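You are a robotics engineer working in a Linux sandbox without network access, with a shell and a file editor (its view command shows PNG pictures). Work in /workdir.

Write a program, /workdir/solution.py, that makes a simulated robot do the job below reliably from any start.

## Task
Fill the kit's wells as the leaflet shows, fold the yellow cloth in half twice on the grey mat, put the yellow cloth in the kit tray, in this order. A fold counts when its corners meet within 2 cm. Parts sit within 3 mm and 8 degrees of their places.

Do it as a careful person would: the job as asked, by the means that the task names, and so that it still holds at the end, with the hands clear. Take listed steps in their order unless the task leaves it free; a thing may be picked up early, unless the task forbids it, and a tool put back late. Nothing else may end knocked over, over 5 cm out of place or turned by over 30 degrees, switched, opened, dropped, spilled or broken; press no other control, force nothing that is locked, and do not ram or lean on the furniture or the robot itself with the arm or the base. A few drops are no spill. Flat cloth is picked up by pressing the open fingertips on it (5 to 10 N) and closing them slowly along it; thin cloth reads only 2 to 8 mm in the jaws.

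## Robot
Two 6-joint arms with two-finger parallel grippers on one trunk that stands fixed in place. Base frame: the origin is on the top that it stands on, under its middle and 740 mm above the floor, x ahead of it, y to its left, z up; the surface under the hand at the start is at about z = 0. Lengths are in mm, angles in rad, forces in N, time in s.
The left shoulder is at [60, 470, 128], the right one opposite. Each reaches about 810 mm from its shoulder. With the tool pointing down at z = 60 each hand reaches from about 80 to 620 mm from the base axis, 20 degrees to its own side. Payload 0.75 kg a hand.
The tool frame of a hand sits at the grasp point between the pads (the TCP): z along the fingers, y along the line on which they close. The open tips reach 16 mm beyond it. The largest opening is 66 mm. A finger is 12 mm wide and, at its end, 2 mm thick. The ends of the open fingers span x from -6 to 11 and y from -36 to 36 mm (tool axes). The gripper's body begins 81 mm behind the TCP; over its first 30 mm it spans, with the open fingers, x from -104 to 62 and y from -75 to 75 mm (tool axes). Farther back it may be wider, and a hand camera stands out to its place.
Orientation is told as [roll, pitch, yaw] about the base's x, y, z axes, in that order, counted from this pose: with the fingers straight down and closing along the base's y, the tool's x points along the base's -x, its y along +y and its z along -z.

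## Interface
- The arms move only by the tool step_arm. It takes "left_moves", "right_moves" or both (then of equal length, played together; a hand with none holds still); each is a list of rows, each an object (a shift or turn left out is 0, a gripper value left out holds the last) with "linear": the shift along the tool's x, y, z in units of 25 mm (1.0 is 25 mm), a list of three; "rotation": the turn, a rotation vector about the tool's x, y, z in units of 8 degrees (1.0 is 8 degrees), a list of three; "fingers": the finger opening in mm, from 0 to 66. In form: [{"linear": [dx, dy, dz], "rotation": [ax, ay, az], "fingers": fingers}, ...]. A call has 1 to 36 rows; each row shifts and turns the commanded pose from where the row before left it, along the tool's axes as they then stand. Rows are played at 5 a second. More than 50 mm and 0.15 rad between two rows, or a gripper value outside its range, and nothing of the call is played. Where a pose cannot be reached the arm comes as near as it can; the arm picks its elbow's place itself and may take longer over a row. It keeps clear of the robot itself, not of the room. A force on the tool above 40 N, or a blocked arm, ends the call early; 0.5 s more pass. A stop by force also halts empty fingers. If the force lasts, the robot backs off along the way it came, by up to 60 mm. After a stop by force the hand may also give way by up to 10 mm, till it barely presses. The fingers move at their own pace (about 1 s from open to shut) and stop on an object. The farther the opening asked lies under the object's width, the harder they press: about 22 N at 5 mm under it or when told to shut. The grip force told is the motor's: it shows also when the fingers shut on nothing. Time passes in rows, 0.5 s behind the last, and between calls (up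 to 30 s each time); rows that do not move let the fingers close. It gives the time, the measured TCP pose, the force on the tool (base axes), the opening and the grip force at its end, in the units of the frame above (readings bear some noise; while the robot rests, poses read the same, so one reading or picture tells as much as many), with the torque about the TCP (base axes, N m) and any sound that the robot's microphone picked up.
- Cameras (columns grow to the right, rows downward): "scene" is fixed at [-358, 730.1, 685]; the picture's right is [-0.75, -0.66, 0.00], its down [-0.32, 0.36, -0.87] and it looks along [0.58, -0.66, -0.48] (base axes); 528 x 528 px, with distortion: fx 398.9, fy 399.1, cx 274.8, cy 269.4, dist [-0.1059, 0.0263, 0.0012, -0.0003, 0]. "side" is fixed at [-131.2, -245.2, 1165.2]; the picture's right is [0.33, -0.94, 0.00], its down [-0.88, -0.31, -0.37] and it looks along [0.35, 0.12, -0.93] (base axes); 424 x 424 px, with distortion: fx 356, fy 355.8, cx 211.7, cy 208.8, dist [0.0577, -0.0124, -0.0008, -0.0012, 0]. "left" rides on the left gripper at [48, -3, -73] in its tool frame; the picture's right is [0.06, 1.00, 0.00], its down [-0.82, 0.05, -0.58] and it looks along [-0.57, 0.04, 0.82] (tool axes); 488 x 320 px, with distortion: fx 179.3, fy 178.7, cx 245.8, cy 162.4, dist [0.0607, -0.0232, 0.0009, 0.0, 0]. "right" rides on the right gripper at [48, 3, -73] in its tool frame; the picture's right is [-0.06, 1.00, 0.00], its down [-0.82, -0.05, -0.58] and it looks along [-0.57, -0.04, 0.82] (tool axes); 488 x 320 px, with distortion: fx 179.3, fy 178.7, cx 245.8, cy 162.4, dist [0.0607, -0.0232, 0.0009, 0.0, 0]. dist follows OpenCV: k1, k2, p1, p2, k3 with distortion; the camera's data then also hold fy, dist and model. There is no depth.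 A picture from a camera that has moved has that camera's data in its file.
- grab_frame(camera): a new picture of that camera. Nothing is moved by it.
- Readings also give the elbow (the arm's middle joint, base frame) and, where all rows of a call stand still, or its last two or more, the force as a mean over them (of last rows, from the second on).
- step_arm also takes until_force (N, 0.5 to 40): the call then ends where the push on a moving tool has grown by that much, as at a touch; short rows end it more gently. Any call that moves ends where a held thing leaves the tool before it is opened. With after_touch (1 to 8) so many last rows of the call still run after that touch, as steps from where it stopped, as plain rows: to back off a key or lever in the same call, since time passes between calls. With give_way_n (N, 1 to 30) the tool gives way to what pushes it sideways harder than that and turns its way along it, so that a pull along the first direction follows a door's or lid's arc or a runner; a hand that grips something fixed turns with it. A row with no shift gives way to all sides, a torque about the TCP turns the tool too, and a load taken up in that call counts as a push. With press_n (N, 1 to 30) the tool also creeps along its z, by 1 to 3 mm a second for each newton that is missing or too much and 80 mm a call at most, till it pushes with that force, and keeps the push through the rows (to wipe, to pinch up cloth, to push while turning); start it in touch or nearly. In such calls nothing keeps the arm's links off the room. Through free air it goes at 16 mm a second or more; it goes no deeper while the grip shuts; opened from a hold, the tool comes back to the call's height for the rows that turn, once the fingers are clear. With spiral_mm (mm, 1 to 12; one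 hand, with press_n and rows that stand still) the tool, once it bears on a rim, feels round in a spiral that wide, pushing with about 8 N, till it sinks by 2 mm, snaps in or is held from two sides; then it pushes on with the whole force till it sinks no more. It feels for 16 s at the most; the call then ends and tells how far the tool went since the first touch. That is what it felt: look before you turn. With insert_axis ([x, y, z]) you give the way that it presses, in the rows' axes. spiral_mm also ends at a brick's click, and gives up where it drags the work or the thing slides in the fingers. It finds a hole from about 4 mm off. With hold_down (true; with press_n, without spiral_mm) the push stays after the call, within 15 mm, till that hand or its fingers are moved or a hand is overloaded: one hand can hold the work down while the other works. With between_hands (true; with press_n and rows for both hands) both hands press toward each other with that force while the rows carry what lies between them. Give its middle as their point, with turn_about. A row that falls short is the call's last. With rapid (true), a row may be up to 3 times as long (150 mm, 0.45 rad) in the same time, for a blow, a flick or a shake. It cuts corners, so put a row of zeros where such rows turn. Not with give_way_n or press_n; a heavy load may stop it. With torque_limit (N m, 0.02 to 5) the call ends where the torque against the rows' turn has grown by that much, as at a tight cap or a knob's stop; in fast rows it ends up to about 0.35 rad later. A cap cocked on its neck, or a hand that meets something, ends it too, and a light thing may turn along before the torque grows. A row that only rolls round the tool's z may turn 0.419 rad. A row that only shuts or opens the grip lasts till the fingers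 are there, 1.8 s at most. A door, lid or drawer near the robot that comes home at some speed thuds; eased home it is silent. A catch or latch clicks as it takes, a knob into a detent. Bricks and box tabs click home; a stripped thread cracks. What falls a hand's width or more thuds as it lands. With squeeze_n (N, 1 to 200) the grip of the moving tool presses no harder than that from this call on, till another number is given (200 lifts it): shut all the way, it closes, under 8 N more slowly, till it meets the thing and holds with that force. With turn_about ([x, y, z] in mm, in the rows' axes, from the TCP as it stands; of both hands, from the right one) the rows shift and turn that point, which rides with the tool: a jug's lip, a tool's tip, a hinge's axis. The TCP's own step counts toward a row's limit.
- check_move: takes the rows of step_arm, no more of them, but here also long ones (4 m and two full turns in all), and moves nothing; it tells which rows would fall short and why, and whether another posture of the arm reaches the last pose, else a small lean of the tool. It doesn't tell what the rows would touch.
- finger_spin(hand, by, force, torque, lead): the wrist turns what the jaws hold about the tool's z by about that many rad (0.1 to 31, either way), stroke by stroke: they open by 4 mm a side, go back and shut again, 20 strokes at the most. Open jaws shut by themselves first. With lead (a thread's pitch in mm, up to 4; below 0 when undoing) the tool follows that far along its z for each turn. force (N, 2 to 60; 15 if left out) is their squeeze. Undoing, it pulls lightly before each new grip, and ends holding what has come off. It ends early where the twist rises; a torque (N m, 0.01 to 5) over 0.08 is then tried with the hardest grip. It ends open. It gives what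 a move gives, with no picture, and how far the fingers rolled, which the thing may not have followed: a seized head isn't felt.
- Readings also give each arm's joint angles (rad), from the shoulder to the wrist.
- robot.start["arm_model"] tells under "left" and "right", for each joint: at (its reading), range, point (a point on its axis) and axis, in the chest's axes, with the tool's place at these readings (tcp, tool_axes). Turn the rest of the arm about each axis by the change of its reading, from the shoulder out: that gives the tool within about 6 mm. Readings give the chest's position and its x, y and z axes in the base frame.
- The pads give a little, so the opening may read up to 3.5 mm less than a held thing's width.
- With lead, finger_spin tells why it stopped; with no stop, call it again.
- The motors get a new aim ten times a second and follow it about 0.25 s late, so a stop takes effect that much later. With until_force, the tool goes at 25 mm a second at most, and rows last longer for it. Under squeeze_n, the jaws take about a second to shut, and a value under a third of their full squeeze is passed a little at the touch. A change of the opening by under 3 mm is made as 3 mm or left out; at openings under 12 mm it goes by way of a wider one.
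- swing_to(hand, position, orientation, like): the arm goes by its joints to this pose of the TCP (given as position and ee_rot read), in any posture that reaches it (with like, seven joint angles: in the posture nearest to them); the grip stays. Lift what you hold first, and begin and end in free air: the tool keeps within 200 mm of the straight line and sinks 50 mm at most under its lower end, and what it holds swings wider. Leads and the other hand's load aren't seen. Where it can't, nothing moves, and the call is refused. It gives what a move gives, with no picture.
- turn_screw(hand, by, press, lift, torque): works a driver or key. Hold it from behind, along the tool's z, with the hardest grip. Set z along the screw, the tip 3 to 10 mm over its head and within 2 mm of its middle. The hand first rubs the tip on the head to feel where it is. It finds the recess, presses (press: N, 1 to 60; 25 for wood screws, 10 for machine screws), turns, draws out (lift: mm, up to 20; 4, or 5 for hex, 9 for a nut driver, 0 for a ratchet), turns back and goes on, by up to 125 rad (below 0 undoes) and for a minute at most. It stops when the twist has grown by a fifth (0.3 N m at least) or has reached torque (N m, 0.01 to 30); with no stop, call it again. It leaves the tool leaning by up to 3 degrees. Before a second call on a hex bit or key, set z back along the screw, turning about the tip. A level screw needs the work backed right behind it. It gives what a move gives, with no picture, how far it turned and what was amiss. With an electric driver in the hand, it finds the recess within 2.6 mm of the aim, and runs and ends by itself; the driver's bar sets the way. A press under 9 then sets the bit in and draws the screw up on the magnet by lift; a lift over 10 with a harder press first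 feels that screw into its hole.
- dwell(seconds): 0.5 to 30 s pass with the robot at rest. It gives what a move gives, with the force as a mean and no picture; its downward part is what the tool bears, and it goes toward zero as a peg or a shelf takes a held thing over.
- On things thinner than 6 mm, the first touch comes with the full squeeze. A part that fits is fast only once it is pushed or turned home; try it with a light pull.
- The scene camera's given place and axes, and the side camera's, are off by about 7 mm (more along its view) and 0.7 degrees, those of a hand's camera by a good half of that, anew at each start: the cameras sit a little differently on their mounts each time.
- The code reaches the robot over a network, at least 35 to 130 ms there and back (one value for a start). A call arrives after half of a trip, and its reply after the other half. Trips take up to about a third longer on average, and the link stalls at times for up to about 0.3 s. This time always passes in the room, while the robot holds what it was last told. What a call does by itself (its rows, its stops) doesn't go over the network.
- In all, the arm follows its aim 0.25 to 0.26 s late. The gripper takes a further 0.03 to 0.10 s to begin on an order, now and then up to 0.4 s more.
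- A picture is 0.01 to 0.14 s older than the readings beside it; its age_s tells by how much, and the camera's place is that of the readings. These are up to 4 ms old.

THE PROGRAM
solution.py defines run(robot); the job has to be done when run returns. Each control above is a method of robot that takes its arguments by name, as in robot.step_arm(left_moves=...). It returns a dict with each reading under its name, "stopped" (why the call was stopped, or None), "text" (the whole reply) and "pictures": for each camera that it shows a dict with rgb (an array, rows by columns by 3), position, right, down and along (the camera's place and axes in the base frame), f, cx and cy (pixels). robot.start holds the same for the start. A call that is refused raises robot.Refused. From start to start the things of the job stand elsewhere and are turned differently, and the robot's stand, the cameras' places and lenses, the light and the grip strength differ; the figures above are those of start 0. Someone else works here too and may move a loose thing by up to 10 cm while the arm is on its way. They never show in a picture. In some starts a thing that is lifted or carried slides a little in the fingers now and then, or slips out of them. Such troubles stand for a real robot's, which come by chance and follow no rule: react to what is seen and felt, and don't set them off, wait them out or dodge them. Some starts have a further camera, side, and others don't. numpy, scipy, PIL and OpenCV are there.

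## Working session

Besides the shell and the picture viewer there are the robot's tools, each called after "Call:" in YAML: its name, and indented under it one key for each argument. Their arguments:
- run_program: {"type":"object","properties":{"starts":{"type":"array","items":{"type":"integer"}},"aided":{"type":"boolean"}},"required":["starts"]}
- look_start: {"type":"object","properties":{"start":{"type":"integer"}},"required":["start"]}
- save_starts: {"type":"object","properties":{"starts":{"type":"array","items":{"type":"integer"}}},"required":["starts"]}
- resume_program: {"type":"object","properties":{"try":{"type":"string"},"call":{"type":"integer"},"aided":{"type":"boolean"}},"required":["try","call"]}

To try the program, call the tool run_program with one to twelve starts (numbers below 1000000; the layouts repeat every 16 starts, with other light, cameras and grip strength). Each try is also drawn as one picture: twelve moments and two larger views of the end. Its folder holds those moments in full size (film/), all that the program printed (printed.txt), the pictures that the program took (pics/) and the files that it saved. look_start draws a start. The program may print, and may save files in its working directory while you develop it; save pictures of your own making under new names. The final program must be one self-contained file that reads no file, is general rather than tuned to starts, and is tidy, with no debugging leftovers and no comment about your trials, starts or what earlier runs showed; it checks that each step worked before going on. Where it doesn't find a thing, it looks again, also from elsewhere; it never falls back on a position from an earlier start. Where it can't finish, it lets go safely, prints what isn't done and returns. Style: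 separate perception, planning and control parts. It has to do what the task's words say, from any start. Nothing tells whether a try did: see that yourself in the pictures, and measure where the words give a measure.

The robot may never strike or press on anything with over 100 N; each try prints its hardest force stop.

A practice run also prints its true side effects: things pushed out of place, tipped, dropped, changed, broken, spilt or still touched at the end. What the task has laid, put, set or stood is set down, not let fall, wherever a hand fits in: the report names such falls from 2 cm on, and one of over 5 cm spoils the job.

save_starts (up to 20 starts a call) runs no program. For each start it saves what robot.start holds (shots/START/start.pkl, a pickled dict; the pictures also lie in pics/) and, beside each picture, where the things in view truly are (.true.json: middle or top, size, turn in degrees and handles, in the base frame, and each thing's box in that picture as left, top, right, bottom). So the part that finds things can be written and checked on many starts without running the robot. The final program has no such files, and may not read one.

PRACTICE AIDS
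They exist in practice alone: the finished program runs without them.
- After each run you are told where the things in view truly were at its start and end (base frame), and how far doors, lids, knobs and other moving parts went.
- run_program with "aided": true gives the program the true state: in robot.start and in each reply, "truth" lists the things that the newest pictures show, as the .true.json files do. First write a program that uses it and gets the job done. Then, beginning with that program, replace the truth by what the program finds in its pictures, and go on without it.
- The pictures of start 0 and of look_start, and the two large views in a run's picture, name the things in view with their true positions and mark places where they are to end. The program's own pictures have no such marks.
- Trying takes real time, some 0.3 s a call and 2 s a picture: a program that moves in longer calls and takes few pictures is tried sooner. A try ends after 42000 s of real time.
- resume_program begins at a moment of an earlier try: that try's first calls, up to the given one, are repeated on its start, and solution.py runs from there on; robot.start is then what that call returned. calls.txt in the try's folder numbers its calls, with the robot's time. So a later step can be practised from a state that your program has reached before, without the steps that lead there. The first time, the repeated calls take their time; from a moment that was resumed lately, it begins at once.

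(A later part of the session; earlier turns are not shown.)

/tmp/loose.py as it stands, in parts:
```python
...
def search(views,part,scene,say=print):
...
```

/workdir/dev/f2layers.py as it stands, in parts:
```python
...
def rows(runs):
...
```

View /tmp/s.png

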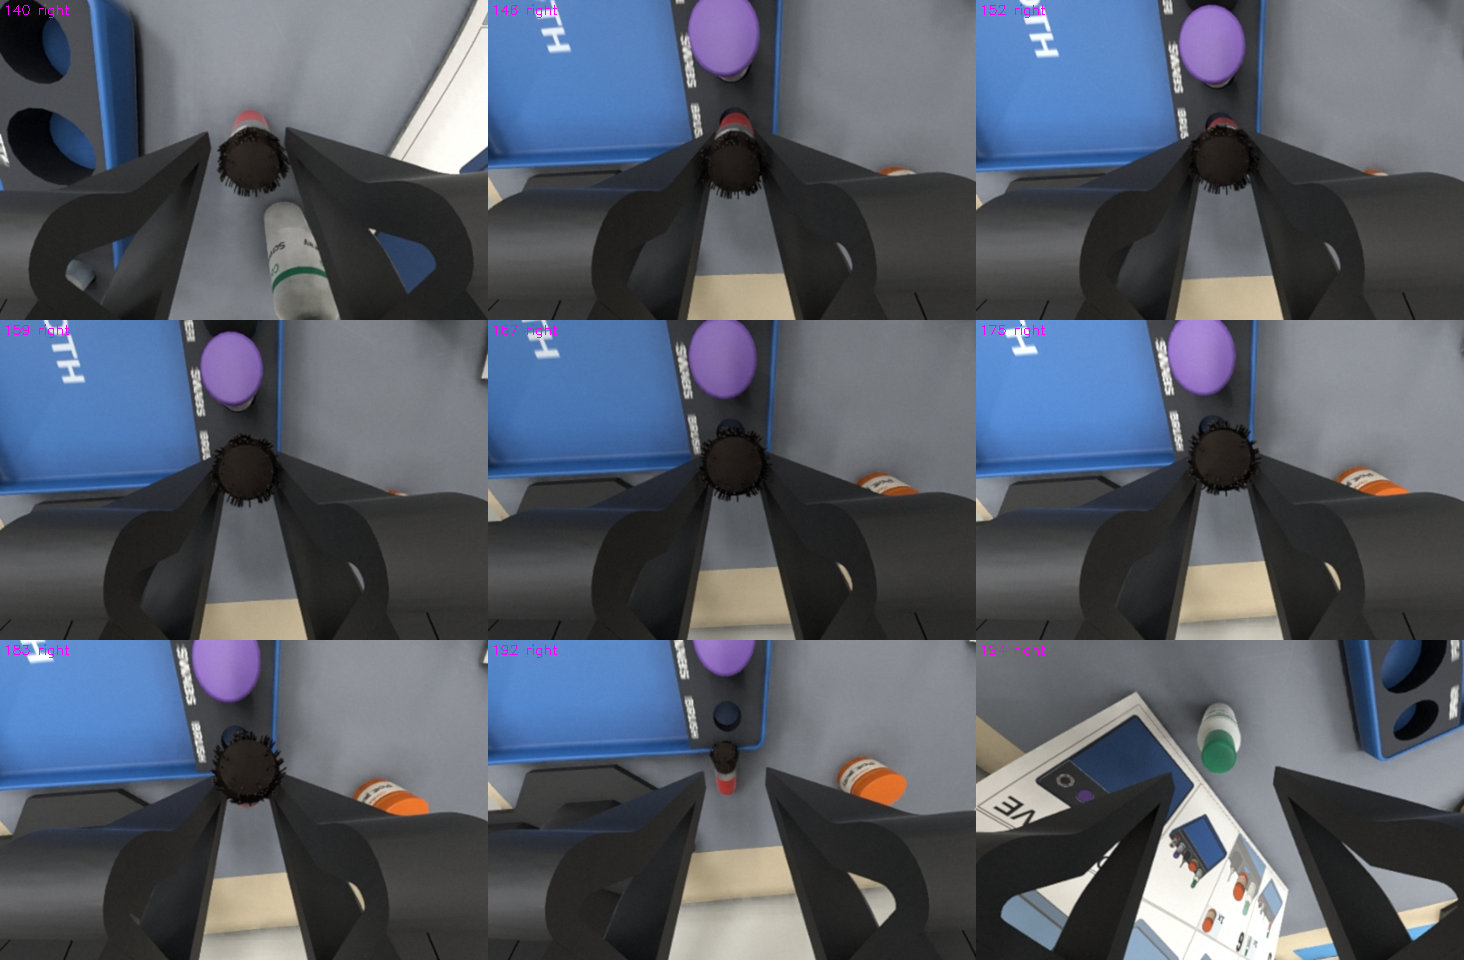

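```bash
cd /workdir && cat > /tmp/jam.py <<'E'
import re,glob,collections
import numpy as np
jams=collections.Counter(); tot=collections.Counter(); seen=collections.defaultdict(list); rows=[]
for f in sorted(glob.glob('/workdir/runs/0[3-6]*_start*/log.txt')):
    run=f.split('/')[-2]
    if int(run[:3])<33 or 46<=int(run[:3])<=58: continue
    part=None; n=0; hist=[]
    for l in open(f):
        m=re.search(r'\] aim ([a-z ]+) \[',l)
        if m: part=m.group(1)
        if '] gripped' in l: hist=[]; g=l.split('gripped')[1].strip()
        if '] held' in l or '] lined' in l: hist.append(l.split('] ',1)[1].strip())
        m=re.search(r'\] down \[(.*?)\]',l)
        if m:
            v=[float(x) for x in m.group(1).split()]; hist.append('DOWN '+str(v))
            if v[2]<11:
                tot[part]+=1
                if sum(h.startswith('DOWN') for h in hist)>1: jams[part]+=1; rows.append((run,part,g,hist))
        m=re.search(r'\] seen ([a-z ]+) ([\d.]+) (\d+)',l)
        if m: seen[m.group(1)].append((float(m.group(2)),int(m.group(3)),run))
print(tot,jams)
for r in rows:
    print(r[0],r[1],r[2]); print('    ',' | '.join(h for h in r[3] if not h.startswith('lined'))[:420])
for p,v in seen.items():
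    print(p,len(v),np.percentile([x[0] for x in v],[0,2,10,50]),np.percentile([x[1] for x in v],[0,2,10,50,100]))
E
python3 /tmp/jam.py; grep -n "COLOURS" -A12 src/30_views.py | head -50; grep -n "def merits" -B3 -A90 src/50_paths.py
```

```text
Counter({'swab tube': 122, 'dust brush': 122, 'putty jar': 110, 'spray bottle': 106, 'air blower': 105}) Counter({'putty jar': 14, 'dust brush': 7, 'swab tube': 7, 'spray bottle': 5, 'air blower': 1})
036_start108 putty jar 42.9 [1.5 0.  8.8]
     held [ 0.5  0.1 -5.4] [ 0.4 -5.9  0. ] 42.9 | DOWN [-0.3, -0.5, 6.6] | held [ 0.2 -0.5 -0.2] [ 0.9 -0.2 -0. ] 42.9 | DOWN [-0.5, -0.8, 6.5] | held [-0.2  0.3 -0.2] [-0.4  0.1  0. ] 42.9 | DOWN [-0.3, -0.5, 6.8] | held [-0.2 -0.1 -0.1] [ 0.2 -0.2  0. ] 42.9 | DOWN [0.2, -0.5, 7.0] | held [0.2 0.1 0.1] [-0.2  0.2 -0. ] 42.9 | DOWN [-1.1, 1.3, 7.2] | held [-0.3 -0.1  0.1] [-0.  -0.2 -0. ] 42.9 | DOWN [-0.7, -0.0, 6.7] |
036_start108 putty jar 42.9 [1.5 0.  8.8]
     held [ 0.5  0.1 -5.4] [ 0.4 -5.9  0. ] 42.9 | DOWN [-0.3, -0.5, 6.6] | held [ 0.2 -0.5 -0.2] [ 0.9 -0.2 -0. ] 42.9 | DOWN [-0.5, -0.8, 6.5] | held [-0.2  0.3 -0.2] [-0.4  0.1  0. ] 42.9 | DOWN [-0.3, -0.5, 6.8] | held [-0.2 -0.1 -0.1] [ 0.2 -0.2  0. ] 42.9 | DOWN [0.2, -0.5, 7.0] | held [0.2 0.1 0.1] [-0.2  0.2 -0. ] 42.9 | DOWN [-1.1, 1.3, 7.2] | held [-0.3 -0.1  0.1] [-0.  -0.2 -0. ] 42.9 | DOWN [-0.7, -0.0, 6.7] |
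036_start108 putty jar 42.9 [1.5 0.  8.8]
     held [ 0.5  0.1 -5.4] [ 0.4 -5.9  0. ] 42.9 | DOWN [-0.3, -0.5, 6.6] | held [ 0.2 -0.5 -0.2] [ 0.9 -0.2 -0. ] 42.9 | DOWN [-0.5, -0.8, 6.5] | held [-0.2  0.3 -0.2] [-0.4  0.1  0. ] 42.9 | DOWN [-0.3, -0.5, 6.8] | held [-0.2 -0.1 -0.1] [ 0.2 -0.2  0. ] 42.9 | DOWN [0.2, -0.5, 7.0] | held [0.2 0.1 0.1] [-0.2  0.2 -0. ] 42.9 | DOWN [-1.1, 1.3, 7.2] | held [-0.3 -0.1  0.1] [-0.  -0.2 -0. ] 42.9 | DOWN [-0.7, -0.0, 6.7] |
036_start108 putty jar 42.9 [1.5 0.  8.8]
     held [ 0.5  0.1 -5.4] [ 0.4 -5.9  0. ] 42.9 | DOWN [-0.3, -0.5, 6.6] | held [ 0.2 -0.5 -0.2] [ 0.9 -0.2 -0. ] 42.9 | DOWN [-0.5, -0.8, 6.5] | held [-0.2  0.3 -0.2] [-0.4  0.1  0. ] 42.9 | DOWN [-0.3, -0.5, 6.8] | held [-0.2 -0.1 -0.1] [ 0.2 -0.2  0. ] 42.9 | DOWN [0.2, -0.5, 7.0] | held [0.2 0.1 0.1] [-0.2  0.2 -0. ] 42.9 | DOWN [-1.1, 1.3, 7.2] | held [-0.3 -0.1  0.1] [-0.  -0.2 -0. ] 42.9 | DOWN [-0.7, -0.0, 6.7] |
036_start108 putty jar 42.9 [1.5 0.  8.8]
     held [ 0.5  0.1 -5.4] [ 0.4 -5.9  0. ] 42.9 | DOWN [-0.3, -0.5, 6.6] | held [ 0.2 -0.5 -0.2] [ 0.9 -0.2 -0. ] 42.9 | DOWN [-0.5, -0.8, 6.5] | held [-0.2  0.3 -0.2] [-0.4  0.1  0. ] 42.9 | DOWN [-0.3, -0.5, 6.8] | held [-0.2 -0.1 -0.1] [ 0.2 -0.2  0. ] 42.9 | DOWN [0.2, -0.5, 7.0] | held [0.2 0.1 0.1] [-0.2  0.2 -0. ] 42.9 | DOWN [-1.1, 1.3, 7.2] | held [-0.3 -0.1  0.1] [-0.  -0.2 -0. ] 42.9 | DOWN [-0.7, -0.0, 6.7] |
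036_start108 putty jar 42.9 [1.5 0.  8.8]
     held [ 0.5  0.1 -5.4] [ 0.4 -5.9  0. ] 42.9 | DOWN [-0.3, -0.5, 6.6] | held [ 0.2 -0.5 -0.2] [ 0.9 -0.2 -0. ] 42.9 | DOWN [-0.5, -0.8, 6.5] | held [-0.2  0.3 -0.2] [-0.4  0.1  0. ] 42.9 | DOWN [-0.3, -0.5, 6.8] | held [-0.2 -0.1 -0.1] [ 0.2 -0.2  0. ] 42.9 | DOWN [0.2, -0.5, 7.0] | held [0.2 0.1 0.1] [-0.2  0.2 -0. ] 42.9 | DOWN [-1.1, 1.3, 7.2] | held [-0.3 -0.1  0.1] [-0.  -0.2 -0. ] 42.9 | DOWN [-0.7, -0.0, 6.7] |
036_start108 putty jar 42.9 [1.5 0.  8.8]
     held [ 0.5  0.1 -5.4] [ 0.4 -5.9  0. ] 42.9 | DOWN [-0.3, -0.5, 6.6] | held [ 0.2 -0.5 -0.2] [ 0.9 -0.2 -0. ] 42.9 | DOWN [-0.5, -0.8, 6.5] | held [-0.2  0.3 -0.2] [-0.4  0.1  0. ] 42.9 | DOWN [-0.3, -0.5, 6.8] | held [-0.2 -0.1 -0.1] [ 0.2 -0.2  0. ] 42.9 | DOWN [0.2, -0.5, 7.0] | held [0.2 0.1 0.1] [-0.2  0.2 -0. ] 42.9 | DOWN [-1.1, 1.3, 7.2] | held [-0.3 -0.1  0.1] [-0.  -0.2 -0. ] 42.9 | DOWN [-0.7, -0.0, 6.7] |
036_start113 dust brush 19.6 [ 4.8 -0.6  9.7]
     held [ 1.3 -0.6 -2. ] [0.5 0.3 0. ] 19.6 | DOWN [-0.9, 0.6, 22.7] | held [ 0.9  0.6 -0.8] [-0.4  1.  -0. ] 19.6 | DOWN [0.2, 1.1, 1.2]
036_start113 spray bottle 30.6 [ 5.   0.7 10.9]
     held [-0.4 -0.3 -1.7] [ 0.1 -0.5  0. ] 30.6 | DOWN [-1.3, -0.2, 25.9] | held [-0.1  0.4 -0.3] [ 0.  -0.3  0. ] 30.6 | DOWN [-0.3, 0.7, 2.3]
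036_start114 dust brush 19.9 [ 4.9 -0.2 11.4]
     held [ 0.3  0.1 -1.6] [ 0.1 -0.   0. ] 19.9 | DOWN [-0.9, 2.7, 21.8] | held [ 0.  -0.  -1.5] [-0.3 -1.1 -0. ] 19.9 | DOWN [0.3, 0.7, 2.8]
036_start116 putty jar 43.4 [2.4 0.2 9.4]
     held [-0.9  0.4 -1.9] [-0.  -0.8  0. ] 43.4 | DOWN [0.2, -0.6, 24.5] | held [ 0.1 -0.3  0.2] [-0.1  0.1 -0. ] 43.4 | DOWN [-0.5, -1.0, 1.9]
037_start124 putty jar 43.1 [ 4.7  0.1 12.7]
     held [-0.2 -0.5 -2.8] [ 0.3 -0.8 -0. ] 43.1 | DOWN [-0.8, 0.8, 24.2] | held [ 0.3  0.4 -0.3] [-0.1 -0.1  0. ] 43.1 | DOWN [-1.1, 0.7, 2.1]
037_start127 putty jar 43.2 [3.8 0.3 9.4]
     held [ 0.  -0.1 -0. ] [ 0.2  0.  -0. ] 43.0 | DOWN [1.5, -1.1, 23.7] | held [-0.2 -0.1 -1.2] [ 0. -0. -0.] 43.0 | DOWN [0.1, 1.2, 1.9]
039_start145 dust brush 19.7 [ 5.3  0.3 10.9]
     held [ 0.2  0.7 -2.3] [-0.1 -1.2 -0. ] 19.7 | DOWN [-0.2, 0.8, 24.0] | held [ 1.3 -0.  -1.8] [-0.4  3.6 -0. ] 19.7 | DOWN [0.1, 0.6, 24.9] | held [ 3.   0.  -1.5] [-0.   5.7 -0. ] 19.7 | DOWN [0.5, 1.0, 0.8]
039_start149 putty jar 43.4 [ 3.1  0.2 10.7]
     held [ 0.3  0.1 -2.4] [ 0.2 -0.4 -0. ] 43.4 | DOWN [-2.8, 0.5, 24.9] | held [-0.1 -0.4 -0.3] [ 0.3  1.1 -0. ] 43.4 | DOWN [0.4, 0.6, 1.5]
040_start153 dust brush 19.7 [ 4.  -0.7  9.6]
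     held [-0.4 -0.6 -3.5] [ 0.7 -1.2 -0. ] 19.7 | DOWN [-0.2, 0.7, 25.7] | held [ 0.3  0.8 -0.2] [-0.4  0.6  0. ] 19.7 | DOWN [0.9, 0.5, 2.9]
040_start159 spray bottle 30.6 [ 5.   0.3 11.1]
     held [-1.4  0.3 -2.1] [-0.2 -0.8 -0. ] 30.6 | DOWN [-2.5, 0.1, 25.2] | held [ 0.2 -0.  -0.7] [ 0.  -0.2 -0. ] 30.6 | DOWN [-0.6, 0.1, 2.4]
041_start165 swab tube 24.4 [ 4.7 -0.2  8.6]
     held [-0.8  0.3 -2.4] [-0.2 -0.2 -0. ] 24.4 | DOWN [-2.3, -0.5, 19.8] | held [-0.5 -0.2 -0.2] [-0.  -0.3  0. ] 24.4 | DOWN [-0.8, 0.4, 0.8]
041_start166 spray bottle 30.7 [ 4.2  0.9 10.4]
     held [-0.4  0.3 -2.4] [-0.5 -0.7 -0. ] 30.7 | DOWN [-2.1, -0.5, 24.7] | held [-0.1  0.1 -0.3] [ 0.  -0.2  0. ] 30.7 | DOWN [2.1, -0.8, 1.2]
041_start167 air blower 33.9 [3.9 0.7 9.6]
     held [-0.9 -0.8 10.4] [1.4 8.  0. ] 31.0 | DOWN [-1.6, 1.7, 20.7] | held [-2.9 -0.4 -0.8] [ 0.5 -2.4 -0. ] 31.0 | DOWN [-3.2, 2.6, 17.8] | held [-1.2 -0.1 -2. ] [ 0.3 -0.9 -0. ] 31.0 | DOWN [-3.0, 1.5, 17.5] | held [-3.3  0.2  0.8] [-0.3 -3.  -0. ] 31.0 | DOWN [-0.1, 0.9, 1.8]
041_start167 putty jar 43.3 [ 1.9 -0.7  7.5]
     held [ 0.7 -0.1 -0.7] [-0.1 -0.5 -0. ] 43.3 | DOWN [0.2, 0.2, 19.4] | held [-0.1  0.1 -0.1] [-0.  -0.2 -0. ] 43.3 | DOWN [-0.4, 0.4, 1.6]
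041_start172 swab tube 24.7 [ 3.8  0.1 11.1]
     held [-0.4  0.   0.4] [0.  0.1 0. ] 24.7 | DOWN [-1.1, 1.5, 20.0] | held [-0.7 -0.2  0.3] [ 0.2 -0.5  0. ] 24.7 | DOWN [-0.2, 1.0, 0.1]
042_start175 swab tube 24.4 [ 3.8 -0.3  7.4]
     held [-0.4 -0.1  0.8] [0.1 0.  0. ] 24.4 | DOWN [2.4, 0.4, 23.1] | held [ 0.5  0.  -0.6] [-0.1  0.2  0. ] 24.4 | DOWN [-0.0, 0.7, 1.0]
042_start182 dust brush 20.0 [ 5.   0.5 12.2]
     held [-0.2  0.7 -2.4] [-0.5 -1.4 -0. ] 20.0 | DOWN [-0.5, 1.4, 22.0] | held [-0.2 -0.6 -0.7] [ 0.1 -0.1  0. ] 20.0 | DOWN [-1.0, 2.2, 23.4] | held [ 0.2  0.1 -0.2] [0.2 0.3 0. ] 20.0 | DOWN [0.0, -0.8, 3.7]
042_start182 putty jar 42.9 [ 3.6 -0.7  8.8]
     held [ 0.1  0.5 -1.6] [-0.1 -0.6 -0. ] 42.9 | DOWN [2.4, -1.1, 24.4] | held [-0.7 -0.4 -0.1] [ 0.1 -0.2  0. ] 42.9 | DOWN [1.3, -0.7, 1.4]
043_start192 swab tube 24.5 [ 3.8 -0.3  9.7]
     held [ 0.3  0.3 -0.7] [ 0.2 -0.1 -0. ] 24.5 | DOWN [-0.1, 1.6, 20.8] | held [-1.2  0.  -1.1] [ 0.  -0.4 -0. ] 24.5 | DOWN [-0.7, -0.6, 1.7]
043_start194 dust brush 19.9 [ 3.4  0.2 10. ]
     held [ 3.1  0.6 -0.8] [-0.4  1.3 -0. ] 19.9 | DOWN [-0.3, -0.5, 25.8] | held [-0.2 -0.5 -1.4] [ 0.1 -0.8  0. ] 19.9 | DOWN [0.9, 0.8, 3.3]
044_start203 swab tube 24.7 [ 4.7  0.8 10. ]
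     held [-0.1  1.  -0.6] [-1.2 -0.2  0. ] 24.7 | DOWN [0.2, -0.9, 24.0] | held [-0.1  0.1  0.1] [-0.   0.1  0. ] 24.7 | DOWN [0.2, -0.9, 0.2]
044_start208 spray bottle 30.4 [ 3.5 -0.3  7. ]
     held [ 0.2  0.4 -1.7] [-0.1 -0.3 -0. ] 30.4 | DOWN [-0.4, 1.1, 23.0] | held [0.2 0.2 1.7] [-0.1 -0.1 -0. ] 30.4 | DOWN [0.2, 0.1, 2.0]
059_start233 swab tube 24.6 [ 4.  -0.6 10.9]
     held [-2.5 -0.1 -1.6] [ 0.3 -0.7  0. ] 24.6 | DOWN [-1.4, -0.2, 23.6] | held [ 3.  -0.6 -0.7] [0.1 2.4 0. ] 24.6 | DOWN [1.3, -0.0, 0.9]
059_start235 swab tube 24.5 [ 3.1 -0.3  7.6]
     held [ 1.4 -1.   1.9] [ 0.4  0.1 -0. ] 24.5 | DOWN [-1.4, -0.7, 24.3] | held [-0.6  0.5 -0.7] [-0.1 -0.   0. ] 24.5 | DOWN [-0.2, 0.8, 0.7]
060_start236 dust brush 20.1 [ 3.8 -0.1 10. ]
     held [-1.  -0.3  1.1] [ 0.7 -0.2  0. ] 20.1 | DOWN [0.2, -0.8, 22.8] | held [-3.  -1.2  0. ] [ 0.4 -1.8 -0. ] 20.1 | DOWN [-1.1, -0.8, 20.8] | held [10.4 -0.3  5.5] [0.  9.4 0. ] 20.1 | DOWN [-1.6, 1.3, 17.0] | held [ 1.  -1.4  0.8] [1.2 1.3 0. ] 20.1 | DOWN [-3.6, -0.8, 15.7] | held [ 7.  -1.6  1.6] [1.3 1.6 0. ] 20.1 | DOWN [-1.7, -2.3, 13.6] | held [9.  0.7 0. ] [0.5 4.9 0. ] 20.1 | DOWN [1.8, -3.1, 3.1]
060_start236 spray bottle 31.0 [3.8 0.3 9.4]
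     held [ 0.5 -0.3 -2.7] [ 0.5 -0.3 -0. ] 31.0 | DOWN [-1.2, 1.0, 23.3] | held [-2.   0.3 -0.6] [-0.1 -2.5  0. ] 31.0 | DOWN [-0.3, -0.2, 2.4]
060_start241 putty jar 42.9 [ 3.5  0.  10.7]
     held [-0.   0.1 -1.9] [ 0.2 -0.6 -0. ] 42.9 | DOWN [-1.7, 1.2, 24.2] | held [ 0.2  0.  -0.2] [ 0.1  0.  -0. ] 42.9 | DOWN [1.5, 0.0, 1.7]
swab tube 122 [0.92 0.93 1.   1.  ] [ 9.  9.  9.  9. 15.]
air blower 105 [0.95 0.95 0.95 1.  ] [39. 39. 40. 41. 43.]
dust brush 122 [0.56   0.8436 0.94   1.    ] [ 9.  9.  9. 16. 30.]
spray bottle 106 [0.67 0.89 1.   1.  ] [ 9.  9.  9.  9. 24.]
putty jar 102 [1. 1. 1. 1.] [9. 9. 9. 9. 9.]
84:            tests = COLOURS[name](r / (light + 0.1), g / (light + 0.1), b / (light + 0.1), light)
85-            self._colours[name] = np.clip(np.min(tests, 0) / 0.08, -1, 1).astype(np.float32)
86-        return self._colours[name]
87-
88-
89-# Each colour is a list of tests that must be positive, on the shares of r, g and b and on the lightness.
90:COLOURS = {
91-    "blue": lambda r, g, b, light: [b - r - 0.33, g - r - 0.08, b - g, light - 0.3],
92-    "wood": lambda r, g, b, light: [r - b - 0.22, 0.7 - (r - b), light - 0.75],
93-    "mat": lambda r, g, b, light: [0.16 - abs(r - b), 0.16 - abs(g - b), light - 0.62, 1.28 - light],
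94-    "white": lambda r, g, b, light: [0.3 - abs(r - b), light - 1.28],
95-    "dark": lambda r, g, b, light: [0.3 - abs(r - b), 0.58 - light],
96-    "black": lambda r, g, b, light: [0.3 - abs(r - b), 0.3 * (0.45 - light)],
97-    "yellow": lambda r, g, b, light: [g - b - 0.45, 0.42 - (r - g), r - g + 0.1],
98-    "orange": lambda r, g, b, light: [r - g - 0.42, g - b - 0.12],
99-    "red": lambda r, g, b, light: [r - g - 0.35, 0.15 - abs(g - b)],
100-    "green": lambda r, g, b, light: [g - r - 0.25, g - b - 0.05],
101-    "purple": lambda r, g, b, light: [b - g - 0.28, r - g - 0.05],
102-    "edge": lambda *channels: [cv2.GaussianBlur(np.hypot(*np.gradient(channels, axis=(1, 2))).max(0).clip(0, 0.08), (0, 0), 0.8)],
205-    return tool_pose(part.grip_height * Z, 0, pitch) * Pose(-PAD)
206-
207-
208:def merits(arm, scene, poses, gap, without):
209-    """How good each tool pose is, by its room, the arm's ease there and above it, and grasps like it that missed; very low if impossible."""
210-    points = np.array([pose(hand_points(gap)) for pose in poses])
211-    room = np.min([room_for(scene, points, without), points[..., 2].min(1), room_to_walls(scene, points).min(1) - 10], 0)
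212-    joints = np.array([arm.joints(pose) for pose in poses])
213-    ease = np.array([min(arm.margin(q), arm.margin(arm.joints(pose.shifted(70 * Z)))) for q, pose in zip(joints, poses)])
214-    missed = sum(norm(points - pose(hand_points(gap))).max(1) < 60 for pose in scene.missed)
215-    barred = (room < 2) | (ease < 0.03) | (norm((points - arm.shoulder)[..., :2]).min(1) < FOOT_GUARD)
216-    return room + 12 * np.minimum(ease, 0.35) - 15 * missed - 1e3 * barred, joints
217-
218-
219-def best_transfer(arm, scene, part, goals, pitches, without):
220-    """The best way to take a part to one of some poses, with narrower open fingers if room needs that; None if there is none."""
221-    origins, best = [scene.parts[part] * placed(0, 0, yaw) for yaw in YAWS], (IMPOSSIBLE, None)
222-    for pitch in pitches:
223-        grip = grip_on(part, pitch)
224-        placing, to_joints = merits(arm, scene, [goal * grip for goal in goals], release_gap(part), without)
225-        for narrower in (0, NARROWING):
226-            picking, from_joints = merits(arm, scene, [origin * grip for origin in origins], open_gap(part) - narrower, [part])
227-            merit = (picking[:, None] + placing - 2 * abs(from_joints[:, 5:] - to_joints[:, 5]) - 0.5 * abs(to_joints[:, 5])
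228-                     - 10 * abs(pitch - pitches[0]) - 3 * narrower)
229-            pick, place = np.unravel_index(merit.argmax(), merit.shape)
230-            if merit[pick, place] > best[0]:
231-                best = merit[pick, place], Transfer(part, origins[pick], grip, open_gap(part) - narrower, goals[place])
232-    return best[1]
233-
234-
235-def handy_places(arm, scene, part, tilt):
236-    """Poses in which a part has room and is within easy reach, tilted toward the arm so that the hand can stand it up."""
237-    grip = grip_on(part, -0.6 * tilt)
238-    places = [scene.let_down(part, placed(x, y, bearing(arm.shoulder - [x, y, 0]) + turn, tilt))
239-              for x, y, turn in grid(range(300, 480, 35), range(-450, -100, 30), np.array([-40, 0, 40]) * DEG if tilt else [0])]
240-    points = np.array([place(part.hull) for place in places])
241-    grasping = np.max([merits(arm, scene, [place * placed(0, 0, yaw) * grip for place in places], open_gap(part), [part])[0] for yaw in YAWS[::6]], 0)
242-    merit = grasping + room_for(scene, points + Z, [part], 60) / 2 - 0.02 * norm(points.mean(1) - scene.parts[part].p)
243-    return [places[index] * placed(0, 0, yaw) for index in np.argsort(-merit)[:8] for yaw in YAWS]
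244-
245-
246-def plan_seating(arm, scene, part):
247-    """The best way to take a standing part into its well; None if there is none."""
248-    seats = [scene.tray * part.well * placed(0, 0, yaw) for yaw in YAWS]
249-    return None if scene.parts[part].leans else best_transfer(arm, scene, part, seats, STANDING_PITCHES, [part, scene.tray])
250-
251-
252-def plan_righting(arm, scene, part):
253-    """The best way to stand a part on a free place, else to lay it so that this can be done next, else to take a neighbour out of the way."""
254-    pose, loose = scene.parts[part], set(scene.parts) - {part, *scene.seated}
255-    options = [(part, 0, FALLEN_PITCHES), (part, max(pose.tilt, 90 * DEG), np.r_[CROSSWISE_PITCHES, FALLEN_PITCHES])]
256-    grasps = [pose * placed(0, 0, yaw) * grip_on(part, pitch) for yaw, pitch in grid(YAWS, options[1][2])]
257-    if loose and merits(arm, scene, grasps, open_gap(part) - NARROWING, [part, *loose])[0].max() > IMPOSSIBLE:
258-        options.append((min(loose, key=lambda other: norm(scene.parts[other].p - pose(part.grip_height * Z))), 0, STANDING_PITCHES))
259-    transfers = (best_transfer(arm, scene, moved, handy_places(arm, scene, moved, tilt), pitches, [moved]) for moved, tilt, pitches in options)
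260-    return next(filter(None, transfers), None)
261-
262-
263-def plan_rolling(arm, scene, part):
264-    """Two tool poses between which the shut fingertips roll a lying part away from what it lies against."""
265-    pose, radius = scene.parts[part], part.radius_at(part.grip_height)
266-    middle, ways = pose(part.grip_height * Z), unit(np.cross(pose.R[:, 2], Z)) * [[1], [-1]]
267-    way = ways[room_for(scene, middle + 45 * ways[:, None], [part], 60).argmax()]
268-    stances = grid([30 * DEG, 0], YAWS, STANDING_PITCHES[:4], [0, -15 * DEG, 15 * DEG])
269-    starts = [tool_pose(middle + radius * (np.cos(back) * Z - np.sin(back) * way) - 4 * Z, *turns) * Pose(-TIP) for back, *turns in stances]
270-    merit = sum(merits(arm, scene, [start.shifted(shift) for start in starts], 0, [part])[0] for shift in (0, 45 * way))
271-    merit += 40 * stances[:, 0] - 10 * norm(stances[:, 2:])
272-    if pose.tilt < 60 * DEG or merit.max() < IMPOSSIBLE:
273-        raise Unfinished(f"the hand can't get at the {part.name}")
274-    return [starts[merit.argmax()].shifted(shift) for shift in (0, 45 * way)]
275-
276-
277-# Spots from which views take in all the table that the right hand works on.
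278-SEARCH_SPOTS = np.array([(380, -380, 0), (320, -60, 0), (150, -220, 0), (260, 120, 0), (330, -540, 0), (480, -380, 0)], float)
279-
280-
281-def lookouts(arm, scene, spot, close):
282-    """Tool poses from which the hand's camera sees a spot of the table from different sides, more and lower ones if close."""
283-    outward, chosen = bearing(spot - arm.shoulder), []
284-    height, turns = (165, (-90, 0, 90)) if close else (215, (-35, 35))
285-    for turn in np.array(turns) * DEG:
286-        options = [tool_pose(at_height(spot - back * heading(outward + turn * share), height), outward + turn * share, pitch * DEG)
287-                   for back, pitch, share in ((30, 5, 1), (-40, 18, 1), (-110, 32, 1), (90, -10, 1), (160, -25, 0.6), (260, -35, 0.3))]
288-        chosen += [pose for pose in options if arm.margin(arm.joints(pose)) > 0.08 and norm((pose.p - arm.shoulder)[:2]) > 200
289-                   and room_to_walls(scene, pose(-110 * Z)) > 130][:1]
290-    return chosen
```

```bash
cd /workdir && grep -hE "RESULT (first|second) fold|RESULT stow" runs/042_start{176,185,177,182}/log.txt runs/043_start{198,193}/log.txt runs/059_start{232,238}/log.txt runs/060_start243/log.txt | cut -c1-200; ls -la runs/*/log.pkl | awk '{print $5,$9}' | tail -60 | tr '\n' ' '; cat dev/an.py; cat dev/replay.py
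```

```text
[223 338s] RESULT first fold pairs [4, 8, 291, 293, 296, 299] C [[-132, 149, 5], [-125, -144, 11], [-123, -149, 5], [-130, 147, 3]] 11.0 | seen 49 [147, 147, 296, 299] 0.8 3.4 ok
[258 400s] RESULT second fold pairs [2, 8, 9, 12, 19, 19] C [[-110, -93, 10], [-93, -94, 1], [-105, -95, 3], [-110, -92, 8]] 19.0 | seen 25 [147, 149, 151, 152] 1.2 2.9 ok
[292 438s] RESULT stow pairs [2, 5, 7, 8, 12, 12] C [[-141, -47, 14], [-134, -52, 5], [-139, -51, 7], [-141, -46, 12]] 19.0 | seen 25 [147, 148, 150, 150] 2.2 2.0 ok
[227 330s] RESULT first fold pairs [4, 14, 292, 293, 297, 299] C [[-137, 145, 4], [-126, -148, 15], [-127, -154, 2], [-134, 143, 2]] 15.0 | seen 49 [148, 149, 295, 298] 1.9 7.0 ok
[260 394s] RESULT second fold pairs [2, 7, 8, 17, 20, 22] C [[-106, -92, 7], [-91, -77, 1], [-106, -86, 1], [-105, -91, 6]] 23.0 | seen 25 [146, 150, 151, 151] 3.3 3.0 ok
[289 426s] RESULT stow pairs [2, 5, 6, 9, 10, 12] C [[-140, -52, 15], [-135, -49, 5], [-140, -49, 7], [-140, -51, 13]] 18.0 | seen 24 [146, 147, 147, 149] 1.8 2.4 ok
[224 336s] RESULT first fold pairs [3, 5, 296, 297, 297, 298] C [[-129, 148, 5], [-124, -148, 6], [-127, -149, 5], [-131, 148, 1]] 9.0 | seen 48 [145, 147, 293, 299] 2.0 4.1 ok
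[256 393s] RESULT second fold pairs [9, 9, 10, 12, 19, 20] C [[-113, -82, 10], [-97, -91, 1], [-107, -88, 2], [-115, -84, 2]] 20.0 | seen 25 [145, 150, 151, 155] 2.6 5.9 ok
[287 428s] RESULT stow pairs [5, 7, 9, 11, 13, 13] C [[-139, -50, 13], [-133, -59, 5], [-138, -57, 5], [-143, -51, 7]] 18.0 | seen 25 [144, 148, 150, 153] 2.6 3.7 ok
[270 402s] RESULT first fold pairs [3, 5, 295, 296, 296, 298] C [[-127, -149, 4], [-128, -150, 1], [-128, 147, 3], [-134, 146, 4]] 15.0 | seen 48 [144, 149, 291, 299] 3.3 5.7 ok
[306 475s] RESULT second fold pairs [5, 9, 11, 11, 19, 21] C [[-98, -98, 1], [-106, -96, 8], [-116, -91, 7], [-112, -89, 9]] 19.0 | seen 26 [150, 151, 152, 158] 2.7 7.3 ok
[340 515s] RESULT stow pairs [4, 8, 8, 9, 14, 15] C [[-132, -57, 5], [-136, -56, 12], [-141, -47, 12], [-138, -48, 14]] 18.0 | seen 25 [146, 147, 151, 157] 3.2 3.9 ok
[190 295s] RESULT first fold pairs [5, 8, 294, 295, 297, 298] C [[-104, -159, 3], [-100, -157, 1], [-127, 139, 2], [-134, 135, 2]] 16.0 | seen 49 [146, 148, 296, 300] 1.4 5.3 ok
[224 363s] RESULT second fold pairs [4, 9, 9, 10, 17, 18] C [[-94, -96, 1], [-110, -92, 3], [-112, -95, 5], [-102, -95, 7]] 22.0 | seen 25 [148, 148, 152, 156] 1.2 3.6 ok
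[173 292s] RESULT first fold pairs [7, 8, 290, 295, 296, 300] C [[-112, -160, 2], [-107, -155, 1], [-126, 140, 3], [-131, 134, 7]] 13.0 | seen 48 [145, 149, 294, 300] 1.4 5.2 ok
[207 361s] RESULT second fold pairs [4, 10, 14, 16, 20, 21] C [[-93, -94, 1], [-105, -88, 4], [-109, -91, 6], [-88, -95, 9]] 28.0 | seen 25 [147, 147, 151, 160] 3.7 6.0 ok
[326 650s] RESULT first fold pairs [3, 7, 293, 295, 296, 297] C [[-132, 145, 7], [-132, -148, 5], [-129, -150, 4], [-132, 148, 1]] 12.0 | seen 48 [148, 149, 292, 296] 1.1 4.9 ok
[360 711s] RESULT second fold pairs [7, 7, 9, 11, 16, 18] C [[-105, -89, 9], [-92, -84, 1], [-103, -84, 1], [-109, -89, 3]] 18.0 | seen 25 [146, 151, 153, 154] 4.4 4.9 ok
[389 745s] RESULT stow pairs [4, 4, 7, 8, 10, 10] C [[-134, -57, 15], [-135, -55, 5], [-139, -54, 6], [-140, -56, 9]] 18.0 | seen 25 [146, 149, 149, 151] 1.8 2.5 ok
[324 542s] RESULT first fold pairs [6, 10, 292, 295, 297, 301] C [[-124, -153, 9], [-123, -147, 1], [-132, 148, 1], [-134, 144, 5]] 10.0 | seen 48 [144, 149, 290, 302] 3.5 4.6 ok
[360 610s] RESULT second fold pairs [7, 9, 11, 13, 14, 17] C [[-105, -85, 1], [-114, -84, 3], [-115, -91, 4], [-103, -97, 6]] 25.0 | seen 26 [146, 150, 156, 160] 4.0 7.9 not
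[514 883s] RESULT first fold pairs [10, 21, 280, 283, 294, 297] C [[-114, -155, 8], [-101, -140, 1], [-125, 142, 2], [-135, 138, 1]] 13.0 | seen 48 [146, 148, 294, 300] 1.7 3.7 ok
[550 948s] RESULT second fold pairs [7, 9, 16, 20, 21, 21] C [[-95, -96, 4], [-95, -75, 6], [-109, -90, 8], [-103, -95, 7]] 23.0 | seen 25 [150, 152, 152, 152] 2.3 4.3 ok
[586 989s] RESULT stow pairs [5, 9, 13, 18, 19, 22] C [[-131, -64, 9], [-122, -44, 11], [-137, -54, 14], [-135, -58, 13]] 22.0 | seen 25 [146, 149, 149, 152] 1.8 3.9 ok
[231 330s] RESULT first fold pairs [6, 10, 294, 295, 297, 299] C [[-135, 145, 3], [-122, -149, 12], [-124, -148, 2], [-130, 149, 2]] 12.0 | seen 49 [147, 148, 294, 298] 1.5 3.6 ok
[265 402s] RESULT second fold pairs [7, 8, 10, 10, 17, 19] C [[-111, -93, 7], [-109, -76, 1], [-113, -85, 3], [-117, -90, 6]] 28.0 | seen 25 [147, 149, 150, 151] 2.0 3.8 ok
[297 436s] RESULT stow pairs [2, 7, 7, 8, 10, 11] C [[-132, -71, 12], [-135, -63, 5], [-135, -63, 7], [-138, -67, 11]] 18.0 | seen 25 [145, 148, 151, 153] 2.6 3.0 ok
17689978 runs/020_start20/log.pkl 9507341 runs/021_start20/log.pkl 16708950 runs/022_start20/log.pkl 18221958 runs/023_start20/log.pkl 16666000 runs/028_start62/log.pkl 4485433 runs/029_start62/log.pkl 14595434 runs/031_start62/log.pkl 29356884 runs/034_start87/log.pkl 28826133 runs/034_start89/log.pkl 36032372 runs/034_start90/log.pkl 29343074 runs/034_start91/log.pkl 28313611 runs/034_start94/log.pkl 26447499 runs/034_start95/log.pkl 40356673 runs/035_start102/log.pkl 39970031 runs/035_start106/log.pkl 21546324 runs/036_start107/log.pkl 30398156 runs/036_start108/log.pkl 25423245 runs/036_start109/log.pkl 21537425 runs/036_start110/log.pkl 23967145 runs/036_start111/log.pkl 25366071 runs/036_start112/log.pkl 22566459 runs/036_start113/log.pkl 24454731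 runs/036_start114/log.pkl 25413007 runs/036_start115/log.pkl 22063470 runs/036_start116/log.pkl 23986204 runs/036_start117/log.pkl 18652278 runs/040_start153/log.pkl 36994554 runs/043_start187/log.pkl 33153881 runs/043_start190/log.pkl 37108878 runs/043_start192/log.pkl 35581428 runs/043_start193/log.pkl 38509339 runs/043_start194/log.pkl 35584689 runs/043_start195/log.pkl 31728661 runs/043_start196/log.pkl 37522591 runs/043_start198/log.pkl 35103710 runs/044_start199/log.pkl 40372177 runs/044_start200/log.pkl 32662987 runs/044_start201/log.pkl 30238867 runs/044_start203/log.pkl 40346536 runs/044_start204/log.pkl 35570226 runs/044_start205/log.pkl 31227274 runs/044_start206/log.pkl 30249059 runs/044_start207/log.pkl 36043711 runs/044_start209/log.pkl 36014703 runs/044_start210/log.pkl 10205523 runs/047_start214/log.pkl 11453510 runs/048_start214/log.pkl 8325889 runs/049_start214/log.pkl 1373711 runs/050_start214/log.pkl 8318556 runs/051_start214/log.pkl 8329638 runs/052_start214/log.pkl 5563766 runs/053_start214/log.pkl 5564801 runs/054_start214/log.pkl 5568318 runs/055_start214/log.pkl 5562456 runs/056_start214/log.pkl 5551350 runs/057_start214/log.pkl 5552046 runs/058_start214/log.pkl 32181012 runs/060_start230/log.pkl 39411653 runs/060_start235/log.pkl 40867587 runs/060_start236/log.pkl import sys,pickle,glob
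sys.path.insert(0,'/workdir/dev')
import numpy as np, cv2
from prog import *
import prog as P
np.set_printoptions(precision=1,suppress=True,linewidth=200)
def load(run):
    f=open(glob.glob(f'/workdir/runs/{run}*/log.pkl')[0] if 'start' not in run else f'/workdir/runs/{run}/log.pkl','rb'); L=dict(calls=[])
    while True:
        try: x=pickle.load(f)
        except (EOFError,pickle.UnpicklingError): break
        L.update(x) if 'keep' in x else L['calls'].append(x)
    if 'first' in L.get('keep',{}): L['calls'][0]=L['keep']['first']
    return L
def sheet(ims,cols,path='/tmp/s.png',scale=1,labels=None):
    ims=[np.clip(i,0,255).astype(np.uint8) for i in ims]
    ims=[np.dstack([i]*3) if i.ndim==2 else i for i in ims]
    if scale!=1: ims=[cv2.resize(i,None,fx=scale,fy=scale,interpolation=cv2.INTER_CUBIC if scale>1 else cv2.INTER_AREA) for i in ims]
    h=max(i.shape[0] for i in ims); w=max(i.shape[1] for i in ims); rows=-(-len(ims)//cols)
    S=np.zeros((rows*h,cols*w,3),np.uint8)
    for k,i in enumerate(ims):
        i=i.copy()
        if labels: cv2.putText(i,str(labels[k]),(3,14),0,0.45,(255,0,255),1)
        S[k//cols*h:k//cols*h+i.shape[0],k%cols*w:k%cols*w+i.shape[1]]=i
    cv2.imwrite(path,S[...,::-1])
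def dots(im,px,col=(255,0,0),s=1,r=1):
    for p in np.reshape(px,(-1,2)):
        if abs(p).max()<5000: cv2.circle(im,tuple(int(round(v*16)) for v in ((p+.5)*s-.5)),int(r*16),col,-1,cv2.LINE_AA,4)
def big(v,s): return cv2.resize(np.clip(v.rgb,0,255).astype(np.uint8),None,fx=s,fy=s,interpolation=cv2.INTER_CUBIC)
def grabs(L,cam=None):
    return [(i,c) for i,c in enumerate(L['calls']) if c['name']=='grab_frame' and (cam is None or c['kw']['camera']==cam)]
def rebuild(L,upto=None):
    """driver + hand views from a log"""
    class R: start=L['calls'][0]['reply']
    d=Driver(R()); views=[]; mounts={'left':[],'right':[]}
    for i,c in enumerate(L['calls'][:upto]):
        if c['name']=='grab_frame':
            cam=c['kw']['camera']; v=View(c['reply']['pictures'][cam]); v.index=i; v.truth=c['truth']
            if cam in d.hands:
                h=d.hands[cam]; v.hand=cam; v.gap=h.gap; mounts[cam].append(h.read.inverse()*v.read_pose); views.append(v)
        elif 'left_position' in c['reply']: d.take(c['reply'])
    for n,a in d.arms.items():
        if mounts[n]: a.mount=Pose(np.mean([m.p for m in mounts[n]],0),Rotation.from_matrix([m.R for m in mounts[n]]).mean().as_matrix())
    for v in views: a=d.arms[v.hand]; v.joints=a.read_joints(v.read_pose*a.mount.inverse())
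    return d,views
def calibrated(run):
    """log, scene, all hand views with calibrated poses"""
    L=load(run); d,views=rebuild(L); arms=L['keep']['arms']
    for v in views:
        a=arms[v.hand]; v.joints=a.read_joints(v.read_pose*a.mount.inverse()); v.pose=a.true_pose(v.joints)*a.true_mount(); v.hide_fingers(a.true_mount())
    return L,L['keep']['scene'],views
"""rebuilds what an unaided try saw from its pics: unaided(run) -> arms, scene, views (with .call, .time, .pic), looks"""
import sys,json,os; sys.path.insert(0,'/workdir/dev')
from orth import *
def unaided(run):
    d=f'/workdir/runs/{run}'; n=int(run.split('start')[1]); start=pickle.load(open(f'/workdir/shots/{n}/start.pkl','rb'))
    calls=[l.split() for l in open(d+'/calls.txt')]; grabs=[(int(c[0]),float(c[1])) for c in calls if c[3]=='grab_frame']
    files=sorted((f for f in glob.glob(d+'/pics/*.png') if not f.split('/')[-1].startswith('000')),key=lambda f:int(f.split('/')[-1].split('_')[0]))
    assert len(files)==len(grabs),(len(files),len(grabs))
    class Lazy(View):
        def __init__(s,f):
            j=json.load(open(f[:-3]+'json')); j['rgb']=cv2.imread(f)[...,::-1]; View.__init__(s,j); s.rgb8=j['rgb']; del s.rgb
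        def __getattr__(s,k):
            if k=='rgb': return s.rgb8.astype(np.float32)
            raise AttributeError(k)
    class R: pass
    R.start=start; dr=Driver(R()); views=[]
    for f,(c,t) in zip(files,grabs):
        v=Lazy(f); v.pic=f.split('/')[-1].split('_')[0]; v.hand=f[:-4].split('_')[-1]; v.gap=65.9; v.call=v.index=c; v.time=t
        if v.hand in dr.arms: views.append(v)
    if os.path.exists(d+'/cal.pkl'): arms,sc=pickle.load(open(d+'/cal.pkl','rb'))
    else:
        arms=dr.arms
        for v in views[:16]: a=arms[v.hand]; v.joints=a.read_joints(v.read_pose*a.mount.inverse())
        sc=calibrate(arms,views[:16]); pickle.dump((arms,sc),open(d+'/cal.pkl','wb'))
    for v in views:
        a=arms[v.hand]; v.joints=a.read_joints(v.read_pose*a.mount.inverse()); v.pose=a.true_pose(v.joints)*a.true_mount(); v.tool=a.true_pose(v.joints); v.hide_fingers(a.true_mount()); v._colours={}
    looks=[]; cur=[]
    for v in views[16:]:
        high=v.pose.p[2]>283 and abs(abs(wrap(bearing(v.tool.R[:,1])-np.pi/2))-np.pi/2)<.5
        if cur and (not high or v.hand!=cur[-1].hand or v.time-cur[-1].time>8):
            if len(cur)>=3: looks.append(cur)
            cur=[]
        if high: cur.append(v)
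    if len(cur)>=3: looks.append(cur)
    return arms,sc,views,looks
def thumb(views,mid,half,cell):
    im=top(views,mid,half,cell).astype(float); y=(im[...,0]+im[...,1])/2-im[...,2]>50
    lo,hi=np.percentile(im[y][:,1],[1,99.5]) if y.any() else (0,255); g=np.clip((im[...,1]-lo)/(hi-lo),0,1)*215+40
    return np.where(y[...,None],g[...,None]*[1,1,.6],im*.5).astype(np.uint8).copy()
if __name__=='__main__':
    arms,sc,views,looks=unaided(sys.argv[1]); ims=[];labels=[]; out=[]
    for k,L in enumerate(looks):
        spot=np.mean([v.pose.p for v in L],0); o=Outline(L,sc,at_height(spot,0),400,2); s,sk,st=o.shape()
        print(k,f'[{L[0].call} {L[0].time:.0f}s]',L[0].hand[0],len(L),np.round(o.centre[:2]).astype(int),round(o.area/900),np.round(s).astype(int),round(sk/DEG,1),round(st,1),[f for f in range(3) if o.has_form(f)])
        ims.append(thumb(L,at_height(o.centre,1),200,2.5)); labels.append(f'{k}'); out.append(o)
        for v in L: v._colours={}
    pickle.dump((ims,labels),open('/tmp/thumbs.pkl','wb')); sheet(ims,10,labels=labels)
```

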